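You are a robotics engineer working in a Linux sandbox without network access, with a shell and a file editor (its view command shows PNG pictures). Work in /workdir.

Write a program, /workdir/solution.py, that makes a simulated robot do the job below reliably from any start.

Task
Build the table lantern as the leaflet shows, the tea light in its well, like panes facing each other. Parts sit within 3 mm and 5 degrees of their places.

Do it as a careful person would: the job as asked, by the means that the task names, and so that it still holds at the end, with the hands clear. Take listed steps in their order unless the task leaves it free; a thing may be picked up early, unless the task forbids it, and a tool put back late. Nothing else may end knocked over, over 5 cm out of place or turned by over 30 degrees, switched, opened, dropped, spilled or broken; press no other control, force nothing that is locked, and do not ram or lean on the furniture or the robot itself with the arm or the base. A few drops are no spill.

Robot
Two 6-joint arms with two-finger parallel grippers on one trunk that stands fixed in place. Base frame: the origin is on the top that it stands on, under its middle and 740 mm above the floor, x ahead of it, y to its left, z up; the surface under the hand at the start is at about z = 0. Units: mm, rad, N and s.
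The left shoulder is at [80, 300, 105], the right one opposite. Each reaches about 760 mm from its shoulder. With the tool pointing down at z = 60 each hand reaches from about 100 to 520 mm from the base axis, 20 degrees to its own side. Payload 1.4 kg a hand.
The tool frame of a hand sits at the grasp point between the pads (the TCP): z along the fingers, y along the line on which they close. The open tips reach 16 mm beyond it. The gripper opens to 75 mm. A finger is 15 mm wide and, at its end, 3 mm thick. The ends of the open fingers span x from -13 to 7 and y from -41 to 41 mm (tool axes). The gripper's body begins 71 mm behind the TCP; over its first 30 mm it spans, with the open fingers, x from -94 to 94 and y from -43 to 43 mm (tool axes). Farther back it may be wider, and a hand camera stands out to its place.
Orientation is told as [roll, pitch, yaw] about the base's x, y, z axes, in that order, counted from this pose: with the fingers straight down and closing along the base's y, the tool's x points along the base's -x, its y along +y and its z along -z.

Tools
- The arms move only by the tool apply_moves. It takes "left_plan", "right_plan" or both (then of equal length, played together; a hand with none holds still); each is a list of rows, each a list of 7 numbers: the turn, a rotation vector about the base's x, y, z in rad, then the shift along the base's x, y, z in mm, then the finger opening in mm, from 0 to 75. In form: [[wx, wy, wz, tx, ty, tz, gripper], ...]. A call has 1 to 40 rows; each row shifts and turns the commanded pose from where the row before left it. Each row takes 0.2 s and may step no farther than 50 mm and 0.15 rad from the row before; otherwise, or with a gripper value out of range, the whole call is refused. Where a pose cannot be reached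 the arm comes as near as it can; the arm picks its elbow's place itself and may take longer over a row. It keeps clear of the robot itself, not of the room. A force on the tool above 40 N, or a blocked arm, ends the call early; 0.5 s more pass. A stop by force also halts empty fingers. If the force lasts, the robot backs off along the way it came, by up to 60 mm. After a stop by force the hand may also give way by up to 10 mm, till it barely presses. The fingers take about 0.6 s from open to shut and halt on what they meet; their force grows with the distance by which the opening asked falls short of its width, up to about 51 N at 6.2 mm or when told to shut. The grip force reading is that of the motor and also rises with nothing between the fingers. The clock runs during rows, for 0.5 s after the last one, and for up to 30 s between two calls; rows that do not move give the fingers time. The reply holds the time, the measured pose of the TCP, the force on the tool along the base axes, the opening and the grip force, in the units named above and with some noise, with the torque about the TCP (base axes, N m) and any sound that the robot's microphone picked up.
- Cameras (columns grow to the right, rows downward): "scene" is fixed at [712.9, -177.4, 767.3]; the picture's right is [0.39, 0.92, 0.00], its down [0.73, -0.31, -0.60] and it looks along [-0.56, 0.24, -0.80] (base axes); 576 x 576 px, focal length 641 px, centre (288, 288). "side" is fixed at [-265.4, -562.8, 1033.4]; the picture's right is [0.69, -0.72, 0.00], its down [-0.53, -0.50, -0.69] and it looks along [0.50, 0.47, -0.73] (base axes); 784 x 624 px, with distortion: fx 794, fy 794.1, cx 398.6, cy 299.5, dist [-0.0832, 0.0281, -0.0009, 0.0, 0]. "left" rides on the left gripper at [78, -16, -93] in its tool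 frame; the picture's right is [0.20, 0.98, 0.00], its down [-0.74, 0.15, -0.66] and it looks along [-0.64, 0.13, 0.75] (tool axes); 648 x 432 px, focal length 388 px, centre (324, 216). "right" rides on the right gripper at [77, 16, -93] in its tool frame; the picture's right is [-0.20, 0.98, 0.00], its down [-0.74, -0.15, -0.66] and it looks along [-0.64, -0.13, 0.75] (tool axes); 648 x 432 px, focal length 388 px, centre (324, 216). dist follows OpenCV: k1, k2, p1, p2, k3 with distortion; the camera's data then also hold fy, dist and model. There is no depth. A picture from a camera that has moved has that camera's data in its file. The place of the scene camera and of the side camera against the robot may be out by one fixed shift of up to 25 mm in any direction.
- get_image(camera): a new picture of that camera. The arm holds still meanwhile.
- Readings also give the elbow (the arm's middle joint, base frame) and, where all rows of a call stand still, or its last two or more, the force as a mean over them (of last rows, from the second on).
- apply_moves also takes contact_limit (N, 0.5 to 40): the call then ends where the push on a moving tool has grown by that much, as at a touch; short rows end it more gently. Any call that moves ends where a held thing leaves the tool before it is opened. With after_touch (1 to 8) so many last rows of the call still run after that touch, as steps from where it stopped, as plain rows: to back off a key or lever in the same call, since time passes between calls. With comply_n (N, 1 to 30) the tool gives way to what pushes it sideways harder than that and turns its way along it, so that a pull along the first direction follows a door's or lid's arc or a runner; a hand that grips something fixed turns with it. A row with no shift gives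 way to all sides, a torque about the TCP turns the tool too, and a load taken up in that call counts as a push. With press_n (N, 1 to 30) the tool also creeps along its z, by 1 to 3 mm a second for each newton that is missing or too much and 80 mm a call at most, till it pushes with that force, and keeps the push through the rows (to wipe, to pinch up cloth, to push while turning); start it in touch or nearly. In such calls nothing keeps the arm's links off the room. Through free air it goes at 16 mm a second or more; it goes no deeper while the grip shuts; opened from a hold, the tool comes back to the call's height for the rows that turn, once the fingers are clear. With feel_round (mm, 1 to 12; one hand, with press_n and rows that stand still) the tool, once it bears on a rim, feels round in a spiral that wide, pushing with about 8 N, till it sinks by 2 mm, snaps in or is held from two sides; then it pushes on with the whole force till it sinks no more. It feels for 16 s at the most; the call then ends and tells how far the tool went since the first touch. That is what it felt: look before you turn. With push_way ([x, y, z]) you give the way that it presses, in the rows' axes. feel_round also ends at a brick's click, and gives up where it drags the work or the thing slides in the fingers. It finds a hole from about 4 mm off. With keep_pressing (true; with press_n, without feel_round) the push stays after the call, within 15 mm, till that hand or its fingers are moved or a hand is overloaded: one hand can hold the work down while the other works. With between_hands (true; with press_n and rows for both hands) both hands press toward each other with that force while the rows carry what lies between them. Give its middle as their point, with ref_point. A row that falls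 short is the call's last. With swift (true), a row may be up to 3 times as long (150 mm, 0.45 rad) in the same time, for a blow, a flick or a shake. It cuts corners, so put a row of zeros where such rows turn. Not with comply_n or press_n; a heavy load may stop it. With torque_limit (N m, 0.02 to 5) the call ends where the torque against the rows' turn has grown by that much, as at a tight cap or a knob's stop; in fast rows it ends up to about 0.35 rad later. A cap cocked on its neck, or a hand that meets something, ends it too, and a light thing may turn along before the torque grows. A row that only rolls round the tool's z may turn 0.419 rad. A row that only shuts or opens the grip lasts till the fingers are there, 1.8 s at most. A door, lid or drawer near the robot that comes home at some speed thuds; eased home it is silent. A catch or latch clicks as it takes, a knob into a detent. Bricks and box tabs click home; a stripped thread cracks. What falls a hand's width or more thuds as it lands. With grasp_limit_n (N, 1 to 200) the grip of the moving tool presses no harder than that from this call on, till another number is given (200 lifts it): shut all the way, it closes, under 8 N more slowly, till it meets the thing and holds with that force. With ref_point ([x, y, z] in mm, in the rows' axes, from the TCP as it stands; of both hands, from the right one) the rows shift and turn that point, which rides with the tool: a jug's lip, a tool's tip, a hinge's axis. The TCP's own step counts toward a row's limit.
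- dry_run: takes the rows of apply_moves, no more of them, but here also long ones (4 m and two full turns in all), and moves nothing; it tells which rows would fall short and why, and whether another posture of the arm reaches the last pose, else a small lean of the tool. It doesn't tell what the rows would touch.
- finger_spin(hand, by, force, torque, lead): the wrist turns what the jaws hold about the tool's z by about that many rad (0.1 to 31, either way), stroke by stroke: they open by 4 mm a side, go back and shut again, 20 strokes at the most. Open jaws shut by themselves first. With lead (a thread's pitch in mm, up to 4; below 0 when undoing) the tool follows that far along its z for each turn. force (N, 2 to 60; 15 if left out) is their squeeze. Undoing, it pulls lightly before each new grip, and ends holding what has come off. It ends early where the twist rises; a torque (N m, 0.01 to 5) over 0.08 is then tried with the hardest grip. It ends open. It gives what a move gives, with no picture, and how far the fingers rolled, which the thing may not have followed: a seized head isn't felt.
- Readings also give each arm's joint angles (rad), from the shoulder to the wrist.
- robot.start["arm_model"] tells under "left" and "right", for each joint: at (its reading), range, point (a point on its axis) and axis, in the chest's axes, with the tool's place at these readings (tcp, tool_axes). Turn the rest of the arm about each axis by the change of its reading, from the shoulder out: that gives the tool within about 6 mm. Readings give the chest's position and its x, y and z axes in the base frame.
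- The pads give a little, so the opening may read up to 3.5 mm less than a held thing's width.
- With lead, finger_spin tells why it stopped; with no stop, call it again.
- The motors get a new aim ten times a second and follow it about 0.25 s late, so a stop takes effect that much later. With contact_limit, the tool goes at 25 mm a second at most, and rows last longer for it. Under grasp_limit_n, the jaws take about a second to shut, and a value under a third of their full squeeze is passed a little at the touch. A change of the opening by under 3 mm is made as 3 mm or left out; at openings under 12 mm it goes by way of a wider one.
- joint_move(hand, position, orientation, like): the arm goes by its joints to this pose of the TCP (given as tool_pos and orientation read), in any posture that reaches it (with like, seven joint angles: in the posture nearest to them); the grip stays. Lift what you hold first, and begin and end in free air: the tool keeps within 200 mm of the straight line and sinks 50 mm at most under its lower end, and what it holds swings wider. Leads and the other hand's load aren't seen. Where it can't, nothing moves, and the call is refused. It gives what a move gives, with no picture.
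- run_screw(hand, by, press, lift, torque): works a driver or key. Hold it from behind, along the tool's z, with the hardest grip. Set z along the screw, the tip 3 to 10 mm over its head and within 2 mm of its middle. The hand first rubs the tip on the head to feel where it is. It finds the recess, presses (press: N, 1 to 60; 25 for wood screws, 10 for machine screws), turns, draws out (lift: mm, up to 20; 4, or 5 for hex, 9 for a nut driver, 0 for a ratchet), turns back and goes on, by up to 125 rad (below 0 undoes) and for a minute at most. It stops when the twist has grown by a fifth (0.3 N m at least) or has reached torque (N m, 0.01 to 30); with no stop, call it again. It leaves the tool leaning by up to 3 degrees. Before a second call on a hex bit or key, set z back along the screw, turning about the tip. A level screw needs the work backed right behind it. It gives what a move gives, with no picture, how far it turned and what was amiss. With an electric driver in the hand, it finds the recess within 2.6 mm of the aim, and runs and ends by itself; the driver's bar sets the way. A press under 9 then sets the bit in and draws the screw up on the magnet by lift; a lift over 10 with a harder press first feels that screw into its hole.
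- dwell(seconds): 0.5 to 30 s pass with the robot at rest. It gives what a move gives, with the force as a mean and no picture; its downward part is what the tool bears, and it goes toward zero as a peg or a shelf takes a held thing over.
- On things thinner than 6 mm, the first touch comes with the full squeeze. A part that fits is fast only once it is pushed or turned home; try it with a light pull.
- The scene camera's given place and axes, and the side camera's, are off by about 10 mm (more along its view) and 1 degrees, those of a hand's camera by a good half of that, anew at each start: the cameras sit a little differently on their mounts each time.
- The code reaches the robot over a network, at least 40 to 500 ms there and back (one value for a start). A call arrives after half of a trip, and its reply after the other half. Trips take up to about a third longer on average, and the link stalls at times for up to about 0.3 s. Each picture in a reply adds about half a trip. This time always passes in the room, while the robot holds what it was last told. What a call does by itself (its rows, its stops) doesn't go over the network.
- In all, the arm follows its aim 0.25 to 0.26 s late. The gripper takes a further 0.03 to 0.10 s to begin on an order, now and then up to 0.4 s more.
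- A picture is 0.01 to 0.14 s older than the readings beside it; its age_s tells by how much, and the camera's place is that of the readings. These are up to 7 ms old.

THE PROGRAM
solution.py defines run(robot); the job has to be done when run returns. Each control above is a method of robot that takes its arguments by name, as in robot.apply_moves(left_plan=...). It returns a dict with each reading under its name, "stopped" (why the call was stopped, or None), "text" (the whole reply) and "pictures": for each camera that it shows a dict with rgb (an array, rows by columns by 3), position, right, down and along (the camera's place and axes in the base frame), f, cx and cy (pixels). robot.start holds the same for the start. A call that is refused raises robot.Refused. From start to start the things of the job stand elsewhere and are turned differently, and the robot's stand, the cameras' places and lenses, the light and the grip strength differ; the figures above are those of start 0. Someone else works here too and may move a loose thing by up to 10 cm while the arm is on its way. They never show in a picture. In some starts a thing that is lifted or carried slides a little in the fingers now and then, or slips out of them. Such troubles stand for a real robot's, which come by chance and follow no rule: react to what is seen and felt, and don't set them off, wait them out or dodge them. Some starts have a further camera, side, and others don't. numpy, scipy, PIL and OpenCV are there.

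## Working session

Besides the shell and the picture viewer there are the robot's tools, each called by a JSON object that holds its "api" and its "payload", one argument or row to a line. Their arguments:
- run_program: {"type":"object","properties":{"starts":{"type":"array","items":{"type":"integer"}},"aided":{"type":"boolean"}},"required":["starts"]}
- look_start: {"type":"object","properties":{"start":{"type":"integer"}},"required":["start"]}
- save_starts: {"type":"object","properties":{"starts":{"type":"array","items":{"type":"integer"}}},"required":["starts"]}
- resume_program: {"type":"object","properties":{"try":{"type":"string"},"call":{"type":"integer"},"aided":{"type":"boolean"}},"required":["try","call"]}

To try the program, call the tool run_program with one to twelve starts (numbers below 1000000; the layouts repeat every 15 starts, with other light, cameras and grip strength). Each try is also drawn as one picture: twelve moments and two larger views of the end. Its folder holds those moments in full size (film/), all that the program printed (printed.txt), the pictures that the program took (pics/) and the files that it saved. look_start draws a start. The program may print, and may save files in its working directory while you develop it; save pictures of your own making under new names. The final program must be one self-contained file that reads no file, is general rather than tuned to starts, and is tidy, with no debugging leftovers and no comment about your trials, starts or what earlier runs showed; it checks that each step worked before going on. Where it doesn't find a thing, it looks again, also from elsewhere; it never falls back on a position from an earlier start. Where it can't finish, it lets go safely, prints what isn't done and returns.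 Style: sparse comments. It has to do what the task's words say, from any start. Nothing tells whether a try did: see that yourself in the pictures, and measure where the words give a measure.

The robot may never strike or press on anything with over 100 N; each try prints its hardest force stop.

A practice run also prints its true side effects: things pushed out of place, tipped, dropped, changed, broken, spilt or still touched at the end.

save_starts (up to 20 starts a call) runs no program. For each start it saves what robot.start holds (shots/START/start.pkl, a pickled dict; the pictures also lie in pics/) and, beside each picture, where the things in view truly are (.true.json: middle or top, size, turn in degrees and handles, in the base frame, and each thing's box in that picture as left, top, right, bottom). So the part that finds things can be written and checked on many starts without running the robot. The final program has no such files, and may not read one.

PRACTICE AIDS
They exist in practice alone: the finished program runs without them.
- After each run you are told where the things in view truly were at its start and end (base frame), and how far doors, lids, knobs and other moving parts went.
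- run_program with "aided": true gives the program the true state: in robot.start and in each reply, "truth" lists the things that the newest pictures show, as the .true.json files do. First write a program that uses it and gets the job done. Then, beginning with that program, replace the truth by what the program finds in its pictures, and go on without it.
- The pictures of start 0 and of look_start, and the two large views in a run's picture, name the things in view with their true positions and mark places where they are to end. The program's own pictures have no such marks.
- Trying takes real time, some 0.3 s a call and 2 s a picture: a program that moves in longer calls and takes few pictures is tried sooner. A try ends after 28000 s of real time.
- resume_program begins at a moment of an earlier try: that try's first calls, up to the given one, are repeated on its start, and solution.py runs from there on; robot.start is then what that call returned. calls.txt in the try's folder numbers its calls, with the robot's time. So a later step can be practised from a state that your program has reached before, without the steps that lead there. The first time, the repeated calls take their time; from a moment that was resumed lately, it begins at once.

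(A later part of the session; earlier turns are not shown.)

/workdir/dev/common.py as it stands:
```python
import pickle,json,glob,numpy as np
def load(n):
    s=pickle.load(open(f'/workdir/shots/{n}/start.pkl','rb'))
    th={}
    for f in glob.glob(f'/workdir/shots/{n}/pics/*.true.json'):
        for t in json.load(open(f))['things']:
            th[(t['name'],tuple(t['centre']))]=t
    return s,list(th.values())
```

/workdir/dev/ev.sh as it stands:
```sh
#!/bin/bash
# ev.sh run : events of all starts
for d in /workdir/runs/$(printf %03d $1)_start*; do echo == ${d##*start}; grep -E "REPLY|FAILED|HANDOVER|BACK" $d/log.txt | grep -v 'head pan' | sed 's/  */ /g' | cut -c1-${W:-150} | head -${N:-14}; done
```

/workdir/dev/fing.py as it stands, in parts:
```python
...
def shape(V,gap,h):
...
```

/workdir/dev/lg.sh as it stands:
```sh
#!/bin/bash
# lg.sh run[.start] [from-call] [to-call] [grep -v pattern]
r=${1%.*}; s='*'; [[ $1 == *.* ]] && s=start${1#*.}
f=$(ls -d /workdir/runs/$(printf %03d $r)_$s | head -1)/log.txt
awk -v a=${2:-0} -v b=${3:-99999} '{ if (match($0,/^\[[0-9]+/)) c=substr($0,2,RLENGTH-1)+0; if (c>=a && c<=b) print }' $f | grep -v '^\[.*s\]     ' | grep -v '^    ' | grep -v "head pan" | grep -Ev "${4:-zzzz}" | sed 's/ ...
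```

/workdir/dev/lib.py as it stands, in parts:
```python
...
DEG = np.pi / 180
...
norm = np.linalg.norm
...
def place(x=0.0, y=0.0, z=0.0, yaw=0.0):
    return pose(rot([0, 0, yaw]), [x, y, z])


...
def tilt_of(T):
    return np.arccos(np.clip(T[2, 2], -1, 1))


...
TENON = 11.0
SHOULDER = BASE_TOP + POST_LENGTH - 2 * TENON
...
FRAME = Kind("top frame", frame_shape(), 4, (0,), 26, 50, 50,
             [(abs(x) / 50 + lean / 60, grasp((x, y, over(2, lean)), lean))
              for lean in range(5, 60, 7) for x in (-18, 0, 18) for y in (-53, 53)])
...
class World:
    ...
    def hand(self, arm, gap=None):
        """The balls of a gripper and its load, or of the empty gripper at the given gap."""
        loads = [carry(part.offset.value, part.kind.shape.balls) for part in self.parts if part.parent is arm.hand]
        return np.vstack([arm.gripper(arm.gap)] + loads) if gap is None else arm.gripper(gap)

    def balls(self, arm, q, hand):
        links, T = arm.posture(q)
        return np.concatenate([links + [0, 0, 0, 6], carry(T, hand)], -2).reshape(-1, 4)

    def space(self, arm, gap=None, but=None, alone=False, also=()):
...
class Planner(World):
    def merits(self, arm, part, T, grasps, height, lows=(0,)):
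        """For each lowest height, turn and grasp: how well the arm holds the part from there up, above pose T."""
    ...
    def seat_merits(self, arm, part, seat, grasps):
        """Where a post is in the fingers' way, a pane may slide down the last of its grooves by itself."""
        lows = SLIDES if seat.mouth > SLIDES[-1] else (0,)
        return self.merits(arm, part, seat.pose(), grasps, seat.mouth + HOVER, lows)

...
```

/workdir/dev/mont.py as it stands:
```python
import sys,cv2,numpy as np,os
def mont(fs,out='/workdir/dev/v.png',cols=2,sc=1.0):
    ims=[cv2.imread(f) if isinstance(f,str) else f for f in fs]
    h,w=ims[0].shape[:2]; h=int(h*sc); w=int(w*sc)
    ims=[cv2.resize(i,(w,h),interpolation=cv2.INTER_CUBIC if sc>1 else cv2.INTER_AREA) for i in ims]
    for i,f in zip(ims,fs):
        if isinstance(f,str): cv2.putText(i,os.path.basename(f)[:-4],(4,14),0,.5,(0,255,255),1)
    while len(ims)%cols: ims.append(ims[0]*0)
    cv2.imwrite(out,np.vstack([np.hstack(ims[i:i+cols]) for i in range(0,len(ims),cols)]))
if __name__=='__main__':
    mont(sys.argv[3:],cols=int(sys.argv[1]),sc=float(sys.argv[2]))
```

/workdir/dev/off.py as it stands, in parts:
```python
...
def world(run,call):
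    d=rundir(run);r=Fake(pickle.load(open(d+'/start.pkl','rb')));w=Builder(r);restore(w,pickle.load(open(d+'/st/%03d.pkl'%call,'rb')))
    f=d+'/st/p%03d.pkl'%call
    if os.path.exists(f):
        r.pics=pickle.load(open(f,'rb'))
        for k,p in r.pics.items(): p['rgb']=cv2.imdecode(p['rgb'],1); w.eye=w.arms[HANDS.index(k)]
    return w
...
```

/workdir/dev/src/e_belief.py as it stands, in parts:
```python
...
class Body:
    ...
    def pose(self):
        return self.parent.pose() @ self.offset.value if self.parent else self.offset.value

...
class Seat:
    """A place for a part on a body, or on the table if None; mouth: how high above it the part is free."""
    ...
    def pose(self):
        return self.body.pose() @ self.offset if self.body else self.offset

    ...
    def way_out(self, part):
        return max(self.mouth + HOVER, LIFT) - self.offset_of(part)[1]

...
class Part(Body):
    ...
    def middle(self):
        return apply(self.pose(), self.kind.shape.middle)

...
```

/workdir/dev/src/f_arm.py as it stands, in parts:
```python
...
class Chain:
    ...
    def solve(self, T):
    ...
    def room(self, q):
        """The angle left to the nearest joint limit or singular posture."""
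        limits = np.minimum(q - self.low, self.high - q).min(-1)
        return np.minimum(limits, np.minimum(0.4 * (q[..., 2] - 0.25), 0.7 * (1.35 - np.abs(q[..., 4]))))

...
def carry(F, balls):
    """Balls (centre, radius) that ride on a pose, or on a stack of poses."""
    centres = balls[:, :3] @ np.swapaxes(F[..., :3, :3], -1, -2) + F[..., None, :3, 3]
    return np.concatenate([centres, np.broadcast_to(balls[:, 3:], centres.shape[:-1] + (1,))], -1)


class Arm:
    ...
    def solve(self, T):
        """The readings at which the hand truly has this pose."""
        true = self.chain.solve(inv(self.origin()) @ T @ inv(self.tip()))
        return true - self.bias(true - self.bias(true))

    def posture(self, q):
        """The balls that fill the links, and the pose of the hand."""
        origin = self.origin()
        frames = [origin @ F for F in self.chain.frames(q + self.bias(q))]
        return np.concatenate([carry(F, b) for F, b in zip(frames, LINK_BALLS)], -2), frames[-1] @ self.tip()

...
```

{"api": "run_program", "payload": {
  "starts": [9,10,11,12,13,14,19,20],
  "aided": true
}}

```text
start 9: the program ran to its end; ended at 689 s after 563 calls; force stops 0; side effects: none; picture: runs/026_start9/film.png
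truly, at the start (base frame, mm): lantern base middle [345.0, 1.0, 10.0], turned -84.0 degrees; grooved post middle [413.0, 200.0, 77.0], turned -59.0 degrees; grooved post middle [446.0, 145.0, 77.0], turned -59.0 degrees; grooved post middle [501.0, 178.0, 77.0], turned -59.0 degrees; grooved post middle [468.0, 233.0, 77.0], turned -59.0 degrees; star pane middle [445.0, -142.0, 64.0], turned 7.0 degrees; heart pane middle [450.0, -187.0, 64.0], turned 7.0 degrees; star pane middle [456.0, -232.0, 64.0], turned 7.0 degrees; heart pane middle [462.0, -280.0, 64.0], turned 7.0 degrees; battery tea light middle [296.0, -112.0, 19.0], turned -75.0 degrees; top frame middle [287.0, 163.0, 8.0], turned -90.0 degrees; lantern roof middle [148.0, -137.0, 28.0], turned -124.0 degrees; pane holder middle [453.0, -209.0, 12.0], turned -83.0 degrees; post holder middle [457.0, 189.0, 11.0], turned -59.0 degrees; leaflet middle [660.0, -17.0, 133.0], turned -91.0 degrees
truly, at the end (base frame, mm): lantern base middle [345.0, 0.0, 10.0], turned -84.0 degrees; grooved post middle [402.0, -46.0, 75.0], turned -174.0 degrees; grooved post middle [391.0, 58.0, 75.0], turned -85.0 degrees; grooved post middle [288.0, 47.0, 75.0], turned -84.0 degrees; grooved post middle [298.0, -57.0, 75.0], turned -84.0 degrees; star pane middle [350.0, -51.0, 74.0], turned 6.0 degrees; heart pane middle [294.0, -4.0, 74.0], turned 96.0 degrees; star pane middle [340.0, 53.0, 74.0], turned 6.0 degrees; heart pane middle [397.0, 6.0, 74.0], turned 96.0 degrees; battery tea light middle [345.0, 0.0, 34.0], turned -51.0 degrees; top frame middle [345.0, 1.0, 138.0], turned -84.0 degrees; lantern roof middle [344.0, 1.0, 166.0], turned -84.0 degrees; pane holder middle [453.0, -209.0, 12.0],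 turned -83.0 degrees; post holder middle [457.0, 189.0, 11.0], turned -59.0 degrees
The lantern is built.
rt 915

start 10: the program ran to its end; ended at 856 s after 546 calls; force stops 0; side effects: none; picture: runs/026_start10/film.png
truly, at the start (base frame, mm): lantern base middle [338.0, 5.0, 10.0], turned -93.0 degrees; grooved post middle [339.0, 240.0, 77.0], turned -79.0 degrees; grooved post middle [350.0, 177.0, 77.0], turned -79.0 degrees; grooved post middle [413.0, 189.0, 77.0], turned -79.0 degrees; grooved post middle [402.0, 252.0, 77.0], turned -79.0 degrees; star pane middle [394.0, -117.0, 64.0], turned 7.0 degrees; heart pane middle [399.0, -161.0, 64.0], turned 7.0 degrees; star pane middle [404.0, -206.0, 64.0], turned 7.0 degrees; heart pane middle [410.0, -251.0, 64.0], turned 7.0 degrees; battery tea light middle [170.0, -52.0, 19.0], turned -99.0 degrees; top frame middle [149.0, 126.0, 8.0], turned -70.0 degrees; lantern roof middle [226.0, -232.0, 28.0], turned -128.0 degrees; post holder middle [376.0, 215.0, 11.0], turned -79.0 degrees; pane holder middle [402.0, -184.0, 12.0], turned -83.0 degrees; leaflet middle [607.0, -16.0, 133.0], turned -90.0 degrees
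truly, at the end (base frame, mm): lantern base middle [338.0, 5.0, 10.0], turned -93.0 degrees; grooved post middle [388.0, -50.0, 75.0], turned -93.0 degrees; grooved post middle [393.0, 54.0, 75.0], turned -93.0 degrees; grooved post middle [290.0, 60.0, 75.0], turned -92.0 degrees; grooved post middle [284.0, -45.0, 75.0], turned -94.0 degrees; star pane middle [336.0, -48.0, 74.0], turned -3.0 degrees; heart pane middle [287.0, 7.0, 74.0], turned 87.0 degrees; star pane middle [342.0, 57.0, 74.0], turned -3.0 degrees; heart pane middle [390.0, 2.0, 74.0], turned 87.0 degrees; battery tea light middle [338.0, 5.0, 34.0], turned -73.0 degrees; top frame middle [339.0, 4.0, 138.0], turned 86.0 degrees; lantern roof middle [339.0, 5.0, 166.0], turned 177.0 degrees; post holder middle [376.0, 215.0, 11.0], turned -79.0 degrees; pane holder middle [402.0, -184.0, 12.0], turned -83.0 degrees
The lantern is built.
rt 1059

start 11: the program ran to its end; ended at 641 s after 433 calls; force stops 0; side effects: none; picture: runs/026_start11/film.png
truly, at the start (base frame, mm): lantern base middle [366.0, 49.0, 10.0], turned -89.0 degrees; grooved post middle [415.0, 234.0, 77.0], turned -78.0 degrees; grooved post middle [428.0, 172.0, 77.0], turned -78.0 degrees; grooved post middle [490.0, 185.0, 77.0], turned -78.0 degrees; grooved post middle [477.0, 247.0, 77.0], turned -78.0 degrees; star pane middle [456.0, -101.0, 64.0], turned -13.0 degrees; heart pane middle [446.0, -145.0, 64.0], turned -13.0 degrees; star pane middle [437.0, -188.0, 64.0], turned -13.0 degrees; heart pane middle [427.0, -232.0, 64.0], turned -13.0 degrees; battery tea light middle [195.0, -4.0, 19.0], turned -83.0 degrees; top frame middle [188.0, 162.0, 8.0], turned -81.0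 degrees; lantern roof middle [176.0, -106.0, 28.0], turned -89.0 degrees; post holder middle [452.0, 209.0, 11.0], turned -78.0 degrees; pane holder middle [441.0, -166.0, 12.0], turned -103.0 degrees; leaflet middle [661.0, 75.0, 133.0], turned -88.0 degrees
truly, at the end (base frame, mm): lantern base middle [366.0, 49.0, 10.0], turned -89.0 degrees; grooved post middle [419.0, -2.0, 75.0], turned -89.0 degrees; grooved post middle [417.0, 101.0, 75.0], turned -90.0 degrees; grooved post middle [313.0, 99.0, 75.0], turned -89.0 degrees; grooved post middle [315.0, -5.0, 75.0], turned -88.0 degrees; star pane middle [366.0, -3.0, 74.0], turned 1.0 degrees; heart pane middle [313.0, 47.0, 74.0], turned 91.0 degrees; star pane middle [364.0, 100.0, 74.0], turned 1.0 degrees; heart pane middle [418.0, 50.0, 74.0], turned 91.0 degrees; battery tea light middle [365.0, 49.0, 34.0], turned 42.0 degrees; top frame middle [188.0, 162.0, 8.0], turned -81.0 degrees; lantern roof middle [176.0, -106.0, 28.0], turned -89.0 degrees; post holder middle [452.0, 209.0, 11.0], turned -78.0 degrees; pane holder middle [441.0, -166.0, 12.0], turned -103.0 degrees
<run_path>.Failed: no hold takes the top frame to its seat
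Not in place: top frame, roof
rt 815

start 12: the program ran to its end; ended at 693 s after 532 calls; force stops 0; side effects: none; picture: runs/026_start12/film.png
truly, at the start (base frame, mm): lantern base middle [338.0, 6.0, 10.0], turned -94.0 degrees; grooved post middle [341.0, 211.0, 77.0], turned -54.0 degrees; grooved post middle [378.0, 159.0, 77.0], turned -54.0 degrees; grooved post middle [430.0, 196.0, 77.0], turned -54.0 degrees; grooved post middle [392.0, 248.0, 77.0], turned -54.0 degrees; star pane middle [376.0, -114.0, 64.0], turned 4.0 degrees; heart pane middle [379.0, -159.0, 64.0], turned 4.0 degrees; star pane middle [382.0, -204.0, 64.0], turned 4.0 degrees; heart pane middle [385.0, -249.0, 64.0], turned 4.0 degrees; battery tea light middle [163.0, 11.0, 19.0], turned -89.0 degrees; top frame middle [198.0, 220.0, 8.0], turned -100.0 degrees; lantern roof middle [202.0, -155.0, 28.0], turned -107.0 degrees; pane holder middle [381.0, -182.0, 12.0], turned -86.0 degrees; post holder middle [385.0, 204.0, 11.0], turned -54.0 degrees; leaflet middle [594.0, 48.0, 133.0], turned -92.0 degrees
truly, at the end (base frame, mm): lantern base middle [338.0, 6.0, 10.0], turned -94.0 degrees; grooved post middle [386.0, -50.0, 75.0], turned -94.0 degrees; grooved post middle [282.0, -43.0, 75.0], turned -94.0 degrees; grooved post middle [290.0, 61.0, 75.0], turned -93.0 degrees; grooved post middle [393.0, 54.0, 75.0], turned -5.0 degrees; star pane middle [335.0, -46.0, 74.0], turned -4.0 degrees; heart pane middle [287.0, 10.0, 74.0], turned 86.0 degrees; star pane middle [342.0, 58.0, 74.0], turned -4.0 degrees; heart pane middle [390.0, 3.0, 74.0], turned 86.0 degrees; battery tea light middle [338.0, 7.0, 34.0], turned -66.0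 degrees; top frame middle [338.0, 6.0, 138.0], turned -4.0 degrees; lantern roof middle [338.0, 5.0, 166.0], turned -94.0 degrees; post holder middle [384.0, 205.0, 11.0], turned -55.0 degrees; pane holder middle [380.0, -182.0, 12.0], turned -86.0 degrees
The lantern is built.
rt 890

start 13: the program ran to its end; ended at 466 s after 280 calls; force stops 0; side effects: none; picture: runs/026_start13/film.png
truly, at the start (base frame, mm): lantern base middle [327.0, 38.0, 10.0], turned -85.0 degrees; grooved post middle [360.0, 227.0, 77.0], turned -87.0 degrees; grooved post middle [363.0, 163.0, 77.0], turned -87.0 degrees; grooved post middle [427.0, 166.0, 77.0], turned -87.0 degrees; grooved post middle [424.0, 230.0, 77.0], turned -87.0 degrees; star pane middle [393.0, -106.0, 64.0], turned -9.0 degrees; heart pane middle [386.0, -150.0, 64.0], turned -9.0 degrees; star pane middle [379.0, -195.0, 64.0], turned -9.0 degrees; heart pane middle [372.0, -239.0, 64.0], turned -9.0 degrees; battery tea light middle [168.0, 39.0, 19.0], turned -94.0 degrees; top frame middle [232.0, 208.0, 8.0], turned -94.0 degrees; lantern roof middle [173.0, -148.0, 28.0], turned -116.0 degrees; post holder middle [393.0, 197.0, 11.0], turned -87.0 degrees; pane holder middle [382.0, -173.0, 12.0], turned -99.0 degrees; leaflet middle [587.0, 51.0, 133.0], turned -89.0 degrees
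truly, at the end (base frame, mm): lantern base middle [327.0, 38.0, 10.0], turned -85.0 degrees; grooved post middle [384.0, -9.0, 75.0], turned -175.0 degrees; grooved post middle [281.0, -18.0, 75.0], turned -175.0 degrees; grooved post middle [271.0, 85.0, 75.0], turned -85.0 degrees; grooved post middle [375.0, 95.0, 75.0], turned -84.0 degrees; star pane middle [393.0, -106.0, 64.0], turned -9.0 degrees; heart pane middle [386.0, -150.0, 64.0], turned -9.0 degrees; star pane middle [487.0, -298.0, 2.0], turned 7.0 degrees; heart pane middle [370.0, -239.0, 64.0], turned -9.0 degrees; battery tea light middle [327.0, 38.0, 34.0], turned -114.0 degrees; top frame middle [232.0, 208.0, 8.0], turned -94.0 degrees; lantern roof middle [173.0, -148.0, 28.0], turned -116.0 degrees; post holder middle [393.0, 197.0, 11.0], turned -87.0 degrees; pane holder middle [382.0, -173.0, 12.0], turned -99.0 degrees
<run_path>.Failed: no hold takes the star pane to its seat
Not in place: top frame, roof, heart pane, star pane, heart pane, star pane
rt 530

start 14: the program ran to its end; ended at 815 s after 541 calls; force stops 0; side effects: none; picture: runs/026_start14/film.png
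truly, at the start (base frame, mm): lantern base middle [366.0, -28.0, 10.0], turned -93.0 degrees; grooved post middle [404.0, 205.0, 77.0], turned -74.0 degrees; grooved post middle [422.0, 144.0, 77.0], turned -74.0 degrees; grooved post middle [484.0, 161.0, 77.0], turned -74.0 degrees; grooved post middle [466.0, 223.0, 77.0], turned -74.0 degrees; star pane middle [442.0, -199.0, 64.0], turned 2.0 degrees; heart pane middle [443.0, -245.0, 64.0], turned 2.0 degrees; star pane middle [445.0, -289.0, 64.0], turned 2.0 degrees; heart pane middle [446.0, -334.0, 64.0], turned 2.0 degrees; battery tea light middle [192.0, -77.0, 19.0], turned -72.0 degrees; top frame middle [232.0, 155.0, 8.0], turned -116.0 degrees; lantern roof middle [209.0, -215.0, 28.0], turned -109.0 degrees; pane holder middle [444.0, -267.0, 12.0], turned -88.0 degrees; post holder middle [444.0, 183.0, 11.0], turned -74.0 degrees; leaflet middle [654.0, -43.0, 133.0], turned -90.0 degrees
truly, at the end (base frame, mm): lantern base middle [366.0, -28.0, 10.0], turned -93.0 degrees; grooved post middle [414.0, -83.0, 75.0], turned -93.0 degrees; grooved post middle [420.0, 20.0, 75.0], turned -93.0 degrees; grooved post middle [317.0, 27.0, 75.0], turned 177.0 degrees; grooved post middle [311.0, -77.0, 75.0], turned 177.0 degrees; star pane middle [313.0, -25.0, 74.0], turned 86.0 degrees; heart pane middle [369.0, 23.0, 74.0], turned -3.0 degrees; star pane middle [417.0, -31.0, 74.0], turned 87.0 degrees; heart pane middle [363.0, -80.0, 74.0], turned -3.0 degrees; battery tea light middle [366.0, -28.0, 34.0], turned -52.0 degrees; top frame middle [365.0, -29.0, 138.0], turned -3.0 degrees; lantern roof middle [366.0, -28.0, 166.0], turned 177.0 degrees; pane holder middle [444.0, -267.0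, 12.0], turned -88.0 degrees; post holder middle [444.0, 183.0, 11.0], turned -74.0 degrees
The lantern is built.
rt 1003

start 19: the program ran to its end; ended at 794 s after 510 calls; force stops 0; side effects: none; picture: runs/026_start19/film.png
truly, at the start (base frame, mm): lantern base middle [380.0, -17.0, 10.0], turned -88.0 degrees; grooved post middle [415.0, 210.0, 77.0], turned -84.0 degrees; grooved post middle [421.0, 146.0, 77.0], turned -84.0 degrees; grooved post middle [485.0, 152.0, 77.0], turned -84.0 degrees; grooved post middle [478.0, 216.0, 77.0], turned -84.0 degrees; star pane middle [456.0, -130.0, 64.0], turned -2.0 degrees; heart pane middle [455.0, -175.0, 64.0], turned -2.0 degrees; star pane middle [453.0, -220.0, 64.0], turned -2.0 degrees; heart pane middle [452.0, -265.0, 64.0], turned -2.0 degrees; battery tea light middle [267.0, -127.0, 19.0], turned -99.0 degrees; top frame middle [273.0, 209.0, 8.0], turned -91.0 degrees; lantern roof middle [145.0, -134.0, 28.0], turned -125.0 degrees; pane holder middle [454.0, -198.0, 12.0], turned -92.0 degrees; post holder middle [450.0, 181.0, 11.0], turned -84.0 degrees; leaflet middle [640.0, 115.0, 133.0], turned -91.0 degrees
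truly, at the end (base frame, mm): lantern base middle [380.0, -17.0, 10.0], turned -88.0 degrees; grooved post middle [434.0, -68.0, 75.0], turned -178.0 degrees; grooved post middle [329.0, -71.0, 75.0], turned -178.0 degrees; grooved post middle [327.0, 33.0, 75.0], turned -88.0 degrees; grooved post middle [431.0, 36.0, 75.0], turned -89.0 degrees; star pane middle [381.0, -69.0, 74.0], turned 2.0 degrees; heart pane middle [328.0, -18.0, 74.0], turned 91.0 degrees; star pane middle [378.0, 35.0, 74.0], turned 1.0 degrees; heart pane middle [432.0, -16.0, 74.0], turned 91.0 degrees; battery tea light middle [381.0, -17.0, 34.0], turned -98.0 degrees; top frame middle [380.0, -17.0, 138.0], turned -178.0 degrees; lantern roof middle [379.0, -17.0, 166.0], turned -88.0 degrees; pane holder middle [454.0, -198.0, 12.0], turned -92.0 degrees; post holder middle [449.0, 181.0, 11.0], turned -84.0 degrees; leaflet middle [640.0, 115.0, 133.0], turned -91.0 degrees
The lantern is built.
rt 982

start 20: the program ran to its end; ended at 758 s after 435 calls; force stops 0; side effects: none; picture: runs/026_start20/film.png
truly, at the start (base frame, mm): lantern base middle [306.0, -4.0, 10.0], turned -73.0 degrees; grooved post middle [334.0, 226.0, 77.0], turned -84.0 degrees; grooved post middle [341.0, 162.0, 77.0], turned -84.0 degrees; grooved post middle [405.0, 169.0, 77.0], turned -84.0 degrees; grooved post middle [398.0, 233.0, 77.0], turned -84.0 degrees; star pane middle [385.0, -159.0, 64.0], turned 0.0 degrees; heart pane middle [385.0, -204.0, 64.0], turned 0.0 degrees; star pane middle [384.0, -245.0, 64.0], turned 0.0 degrees; heart pane middle [384.0, -294.0, 64.0], turned 0.0 degrees; battery tea light middle [241.0, -133.0, 19.0], turned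 -125.0 degrees; top frame middle [187.0, 173.0, 8.0], turned -91.0 degrees; lantern roof middle [125.0, -138.0, 28.0], turned -97.0 degrees; pane holder middle [384.0, -226.0, 12.0], turned -90.0 degrees; post holder middle [370.0, 197.0, 11.0], turned -84.0 degrees; leaflet middle [582.0, -13.0, 133.0], turned -87.0 degrees
truly, at the end (base frame, mm): lantern base middle [306.0, -4.0, 10.0], turned -73.0 degrees; grooved post middle [372.0, -38.0, 75.0], turned -163.0 degrees; grooved post middle [272.0, -69.0, 75.0], turned -164.0 degrees; grooved post middle [241.0, 30.0, 75.0], turned -162.0 degrees; grooved post middle [341.0, 61.0, 75.0], turned -163.0 degrees; star pane middle [321.0, -54.0, 74.0], turned 17.0 degrees; heart pane middle [257.0, -18.0, 74.0], turned 107.0 degrees; star pane middle [291.0, 46.0, 74.0], turned 17.0 degrees; heart pane middle [356.0, 12.0, 74.0], turned 107.0 degrees; battery tea light middle [306.0, -4.0, 34.0], turned -151.0 degrees; top frame middle [187.0, 173.0, 8.0], turned -91.0 degrees; lantern roof middle [125.0, -138.0, 28.0], turned -97.0 degrees; pane holder middle [384.0, -226.0, 12.0], turned -90.0 degrees; post holder middle [370.0, 197.0, 11.0], turned -84.0 degrees
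<run_path>.Failed: no hold takes the top frame to its seat
Not in place: top frame, roof
rt 922
```

```bash
cd /workdir/dev && ./ev.sh 26
```

```text
== 10
== 11
[50 108s] REPLY {'left hand out of reach, approached as far as the arm can': 'row 1 (row 1: the arm would meet the other arm; short by 3.0 mm and 0.01
[50 108s] FAILED in glide the left arm stopped: left hand out of reach, approached as far as the arm can
[431 629s] FAILED in choose no hold takes the top frame to its seat
[431 629s] FAILED in choose no hold takes the top frame to its seat
[431 629s] FAILED in choose no hold takes the top frame to its seat
[431 629s] FAILED in choose no hold takes the top frame to its seat
[431 629s] FAILED in choose no hold takes the top frame to its seat
[431 629s] FAILED in choose no hold takes the top frame to its seat
[431 629s] FAILED in choose no hold takes the top frame to its seat
== 12
== 13
[273 450s] REPLY {'stopped': 'stopped in row 6 (right hand): the held thing left the tool; the commanded pose is now the measured one'}
[273 450s] FAILED in travel the right arm stopped: stopped in row 6 (right hand): the held thing left the tool; the commanded pose is now the measured
[279 462s] FAILED in choose no hold takes the star pane to its seat
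[279 462s] FAILED in choose no hold takes the star pane to its seat
[279 462s] FAILED in choose no hold takes the star pane to its seat
[279 462s] FAILED in choose no hold takes the star pane to its seat
[279 462s] FAILED in choose no hold takes the star pane to its seat
[279 462s] FAILED in choose no hold takes the star pane to its seat
== 14
== 19
== 20
[433 742s] FAILED in choose no hold takes the top frame to its seat
[433 742s] FAILED in choose no hold takes the top frame to its seat
[433 742s] FAILED in choose no hold takes the top frame to its seat
[433 742s] FAILED in choose no hold takes the top frame to its seat
[433 742s] FAILED in choose no hold takes the top frame to its seat
[433 742s] FAILED in choose no hold takes the top frame to its seat
[433 742s] FAILED in choose no hold takes the top frame to its seat
== 9
```

```bash
cd /workdir/dev && W=220 ./lg.sh 26.13 256 279 'RECOV|FAILED in choose'; sed -n 268,274p ../runs/026_start13/calls.txt
```

```text
[256 414s] look left top fr 0.94/52; base 0.86/18; post h 0.88/34; tea li 0.85/13; post 0.77/20; post 0.81/61; post 0.82/55; post 0.81/58 
[257 414s] look right top fr 0.81/30; base 0.86/22; post h 0.87/17; post 0.86/8; post 0.82/37; post 0.81/70; star p 0.72/30; post 0.72/52 
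[257 414s] DELIVERED post [0 -0.2 -0.1 0.3 -0.4 0.2] 
[257 414s] CHOOSE star pane right pad [27 0 95] lean 54 seat [0 52 20] rt 2.2
[258 420s] fingers right 26 -> 26.1 0.1 moved [-0.6 1.5 0 ]
[259 425s] travel right [358 -170 171] q [0.57 -0.37 2.05 0.67 0.54 0.49] lead [-1 -6 7 -8 -1 4] rt 3.5 dt 5.7
[260 425s] look right heart 0.75/13; heart 0.85/20; star p 0.75/29; star p 0.80/9 
[261 428s] travel right [355 -185 138] q [0.58 -0.36 2.04 0.67 0.56 0.49] lead [1 -10 13 -11 5 4] rt 1.6 dt 2.9
[262 428s] look right heart 0.72/51; heart 0.89/15; star p 0.68/25; star p 0.85/18 
[263 431s] glide right z 117.6 err [-0.3 1.7 -1.1] [-0.2 0.2 -0 ] lead [-5 -2 14 -15 -7 -8] F [-1.2, 1.4, 2.0] gap 26.1
[264 431s] look right heart 0.64/73; heart 0.76/20; star p 0.84/36; star p 0.85/24 
[265 434s] glide right z 106.8 err [0.2 0.1 -2.5] [-0.2 0.3 0 ] lead [-6 -1 8 -7 -8 -8] F [-1.6, 0.4, 2.5] gap 26.1
[266 435s] glide right z 107.5 err [0.2 0.4 -1.8] [-0 0.3 0 ] lead [-4 -12 -1 2 -5 1] F [1.4, 0.3, -1.4] gap 26.1
[267 436s] glide right z 110.0 err [0.1 0.6 0.7] [0.2 -0.1 0.1] lead [-1 -10 3 2 7 -2] F [1.9, 0.7, -0.3] gap 26.1
[269 440s] fingers right 0.0 -> 2.3 36.3 moved [0 -0.3 0 ]
[270 442s] glide right z 139.2 err [-1.6 -0.2 -4.7] [-0.2 0.4 0.1] lead [-1 -7 -16 8 -2 -1] F [1.0, 0.6, -4.3] gap 2.3
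[271 442s] look right star p 0.83/22; heart 0.69/42; heart 0.72/12; star p 0.74/11 
[271 442s] hold: pad [27 -0 95.8] up in tool [-54.2 -0 ]
[272 448s] travel left [350 417 239] q [0.39 0.07 1.05 1.6 0.02 -0.03] lead [7 8 -12 8 7 7] rt 6.8 dt 6.2
[273 450s] REPLY {'stopped': 'stopped in row 6 (right hand): the held thing left the tool; the commanded pose is now the measured one'}
[273 450s] FAILED in travel the right arm stopped: stopped in row 6 (right hand): the held thing left the tool; the commanded pose is now the measured one
[275 453s] fingers right 26 -> 26.1 0.1 moved [0 0 0]
[276 456s] glide right z 216.8 err [1.2 -2.6 -3.5] [-0.2 0 -0.2] lead [6 -3 -20 20 6 9] F [0.1, -1.1, -2.8] gap 26.1
[276 456s] travel left [350 417 239] q [0.39 0.07 1.05 1.6 0.02 -0.03] lead [7 8 -12 8 7 7] rt 0.0 dt 0.0
[277 460s] travel right [325 -189 201] q [0.11 0.01 1.31 1.63 -0.28 0.8 ] lead [-0 5 -5 3 -8 11] rt 2.7 dt 4.4
[278 462s] fingers right 75.0 -> 74.8 0.0 moved [0.2 0.2 0.4]
[279 462s] look right pane h 0.96/35; heart 0.83/27; heart 0.84/18; star p 0.83/19; star p 0.97/35 
[279 462s] Traceback (most recent call last):
 File "solution.py", line 1837, in play
 File "solution.py", line 1708, in build
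 File "solution.py", line 1757, in f
 File "solution.py", line 1661, in fill
 File "solution.py", line 1757, in f
 File "solution.py", line 1427, in choose
<run_path>.Failed: no hold takes the star pane to its seat

[279 462s] travel left [350 417 239] q [0.39 0.07 1.05 1.6 0.02 -0.03] lead [7 8 -12 8 7 7] rt 0.0 dt 0.0
268 436.8 s apply_moves
269 439.5 s apply_moves
270 441.8 s apply_moves
271 442.2 s get_image
272 448.0 s apply_moves
273 450.5 s apply_moves
274 451.6 s apply_moves
```

```bash
cd /workdir/dev && cat > why.py <<'E'
def why(space,Q,fingers=9):
    links,T=space.arm.posture(Q);hand=carry(T,space.hand);hand[:,space.hand[:,3]<6,3]-=fingers
    moving=np.concatenate([links[:,3:],hand],1);P=moving[...,:3].reshape(-1,3).astype(np.float32);r=moving[...,3].ravel();n=moving.shape[1]
    B=np.sqrt((np.maximum(np.abs(P@space.axes+space.shifts)-space.halves,0)**2).sum(0))-r[:,None]
    C=cdist(P,space.balls[:,:3])-space.balls[:,3]-r[:,None]
    bulk,trunk=hand[:,space.hand[:,3]>9,None],links[:,None,:7]
    own=norm(bulk[...,:3]-trunk[...,:3],axis=3)-bulk[...,3]-trunk[...,3]+8
    f=lambda M:'%d(s%d m%d o%d)'%(M.min(),M.argmin()//M.shape[1]//n,M.argmin()//M.shape[1]%n,M.argmin()%M.shape[1])
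    return 'box %s ball %s table %d own %d room %.2f'%(f(B),f(C),(P[:,2]-r).min(),own.min(),space.arm.chain.room(Q).min())
E
cat >> off.py <<'E'
exec(open('/workdir/dev/why.py').read())
E
cat > t1.py <<'E'
exec(open('/workdir/dev/off.py').read())
for run,c in (('26.11',431),('26.20',433)):
    w=world(run,c);p=w.frame;seat=Seat(w.base,place(z=SHOULDER),TENON);print(p.middle(),tilt_of(p.pose())/DEG,p.seat.way_out(p))
    for arm in w.arms:
        m=w.merits(arm,p,p.pose(),FRAME.grasps,32)[0];s=w.seat_merits(arm,p,seat,FRAME.grasps)[0]
        print(arm.side,np.isfinite(m).sum(),np.isfinite(s).sum())
    arm=w.arms[0];sp=w.space(arm,50,but=p,alone=True)
    for t in FRAME.turns: print(why(sp,arm.solve((p.pose()@t@FRAME.grasps[20])[None])))
E
python3 t1.py; W=200 ./lg.sh 26.11 44 52 RECOV
```

```text
[355.35  36.63   8.53] 0.26914253674219196 31.474687340144296
left 0 70
right 0 55
box -14(s0 m15 o8) ball 97(s0 m0 o15) table 11 own 251 room 0.46
box -13(s0 m15 o10) ball 82(s0 m0 o14) table 11 own 144 room -0.21
box -11(s0 m15 o12) ball 96(s0 m0 o15) table 11 own 166 room -0.64
box -12(s0 m15 o14) ball 104(s0 m0 o15) table 11 own 179 room 0.61
[311.95  -1.82   8.25] 0.19283074914744294 31.748499325304525
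left 0 48
right 0 75
box -14(s0 m15 o12) ball 91(s0 m0 o15) table 11 own 233 room 0.35
box -13(s0 m15 o10) ball 78(s0 m0 o14) table 11 own 140 room -0.66
box -14(s0 m15 o8) ball 100(s0 m0 o15) table 11 own 167 room -0.10
box -14(s0 m15 o14) ball 107(s0 m0 o15) table 11 own 174 room 0.60
[44 103s] travel right [193 47 135] q [1.33 0.19 1.38 1.26 0.52 1.39] lead [3 10 7 -7 7 -3] rt 10.4 dt 8.9
[45 103s] look right roof 0.88/15; post h 0.79/25; pane h 0.91/20; base 0.92/71; tea li 0.74/10; post 0.63/17; post 0.72/42; post 0.77/34 
[46 103s] look left post h 0.90/26; base 0.95/83; tea li 0.72/19; post 0.72/6; post 0.86/21 
[47 106s] glide left z 49.4 err [1.8 -1.6 3.3] [-0.4 -0.4 0 ] lead [2 9 13 -4 -5 -8] F [0.4, 0.1, 2.7] gap 35.8
[48 106s] look right roof 0.88/15; post h 0.80/25; pane h 0.92/19; base 0.93/63; tea li 0.92/7; post 0.66/16; post 0.73/42; post 0.78/34 
[49 106s] look left base 0.95/87; post h 0.89/24; tea li 0.71/19; post 0.89/16 
[49 106s] hold: pad [-0 -0.1 13.3] up in tool [-8.8 -0.1]
[50 108s] REPLY {'left hand out of reach, approached as far as the arm can': 'row 1 (row 1: the arm would meet the other arm; short by 3.0 mm and 0.017 rad)'}
[50 108s] FAILED in glide the left arm stopped: left hand out of reach, approached as far as the arm can
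[52 111s] glide left z 62.7 err [-1.6 2.8 -8 ] [0.9 0.7 0.4] lead [-1 -14 -22 11 5 7] F [-2.3, 1.7, -1.1] gap 35.8
```

```bash
cd /workdir/dev && for r in 23.2 23.4 23.5 23.6 23.7 23.8 26.9 26.10 26.11 26.12 26.13 26.14 26.19 26.20; do echo $r $(N=999 ./lg.sh $r 28 | grep LOST | sed 's/ .*LOST:/ /' | head -5); done; N=999 ./lg.sh 26.11 | grep -E "LOST|!top" | head -12;  N=999 ./lg.sh 26.20 | grep -E "LOST|!top" | head -12
```

```text
23.2
23.4 [111 post [119 post [122 post [124 post [126 post
23.5
23.6
23.7
23.8
26.9
26.10
26.11
26.12
26.13
26.14
26.19
26.20
[8 16s] look left top fr 0.66/63; post h 0.88/26 chi21 [-0 0.1 -0.1 0.2 -0.5 -4.4]; pane h 0.89/16; !roof 0.02/17; !base 0.16/34; !tea li 0.12/6 LOST: roof base tea light
[10 21s] look left post h 0.96/6; pane h 0.91/19; post 0.81/46; post 0.94/7; heart 0.83/9; star p 0.75/6; roof 0.72/12; base 0.94/72; !top fr 0.54/88 LOST: tea light
[20 48s] look right base 0.93/13; pane h 0.95/32; heart 0.84/21; star p 0.75/13; heart 0.88/17; star p 0.76/28; !top fr 0.19/24 LOST: top frame
[8 16s] look left post h 0.96/38 LOST: top frame roof base pane holder tea light
[10 20s] look left post h 0.97/19; post 0.73/6; post 0.81/21; top fr 0.65/99 chi30 [0.1 0.4 0 -0.1 0.1 5.2]; base 0.97/35 chi30 [0.7 -0 -0 0.3 -0.2 -3 ]; pane h 0.96/19 LOST: roof tea light
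```

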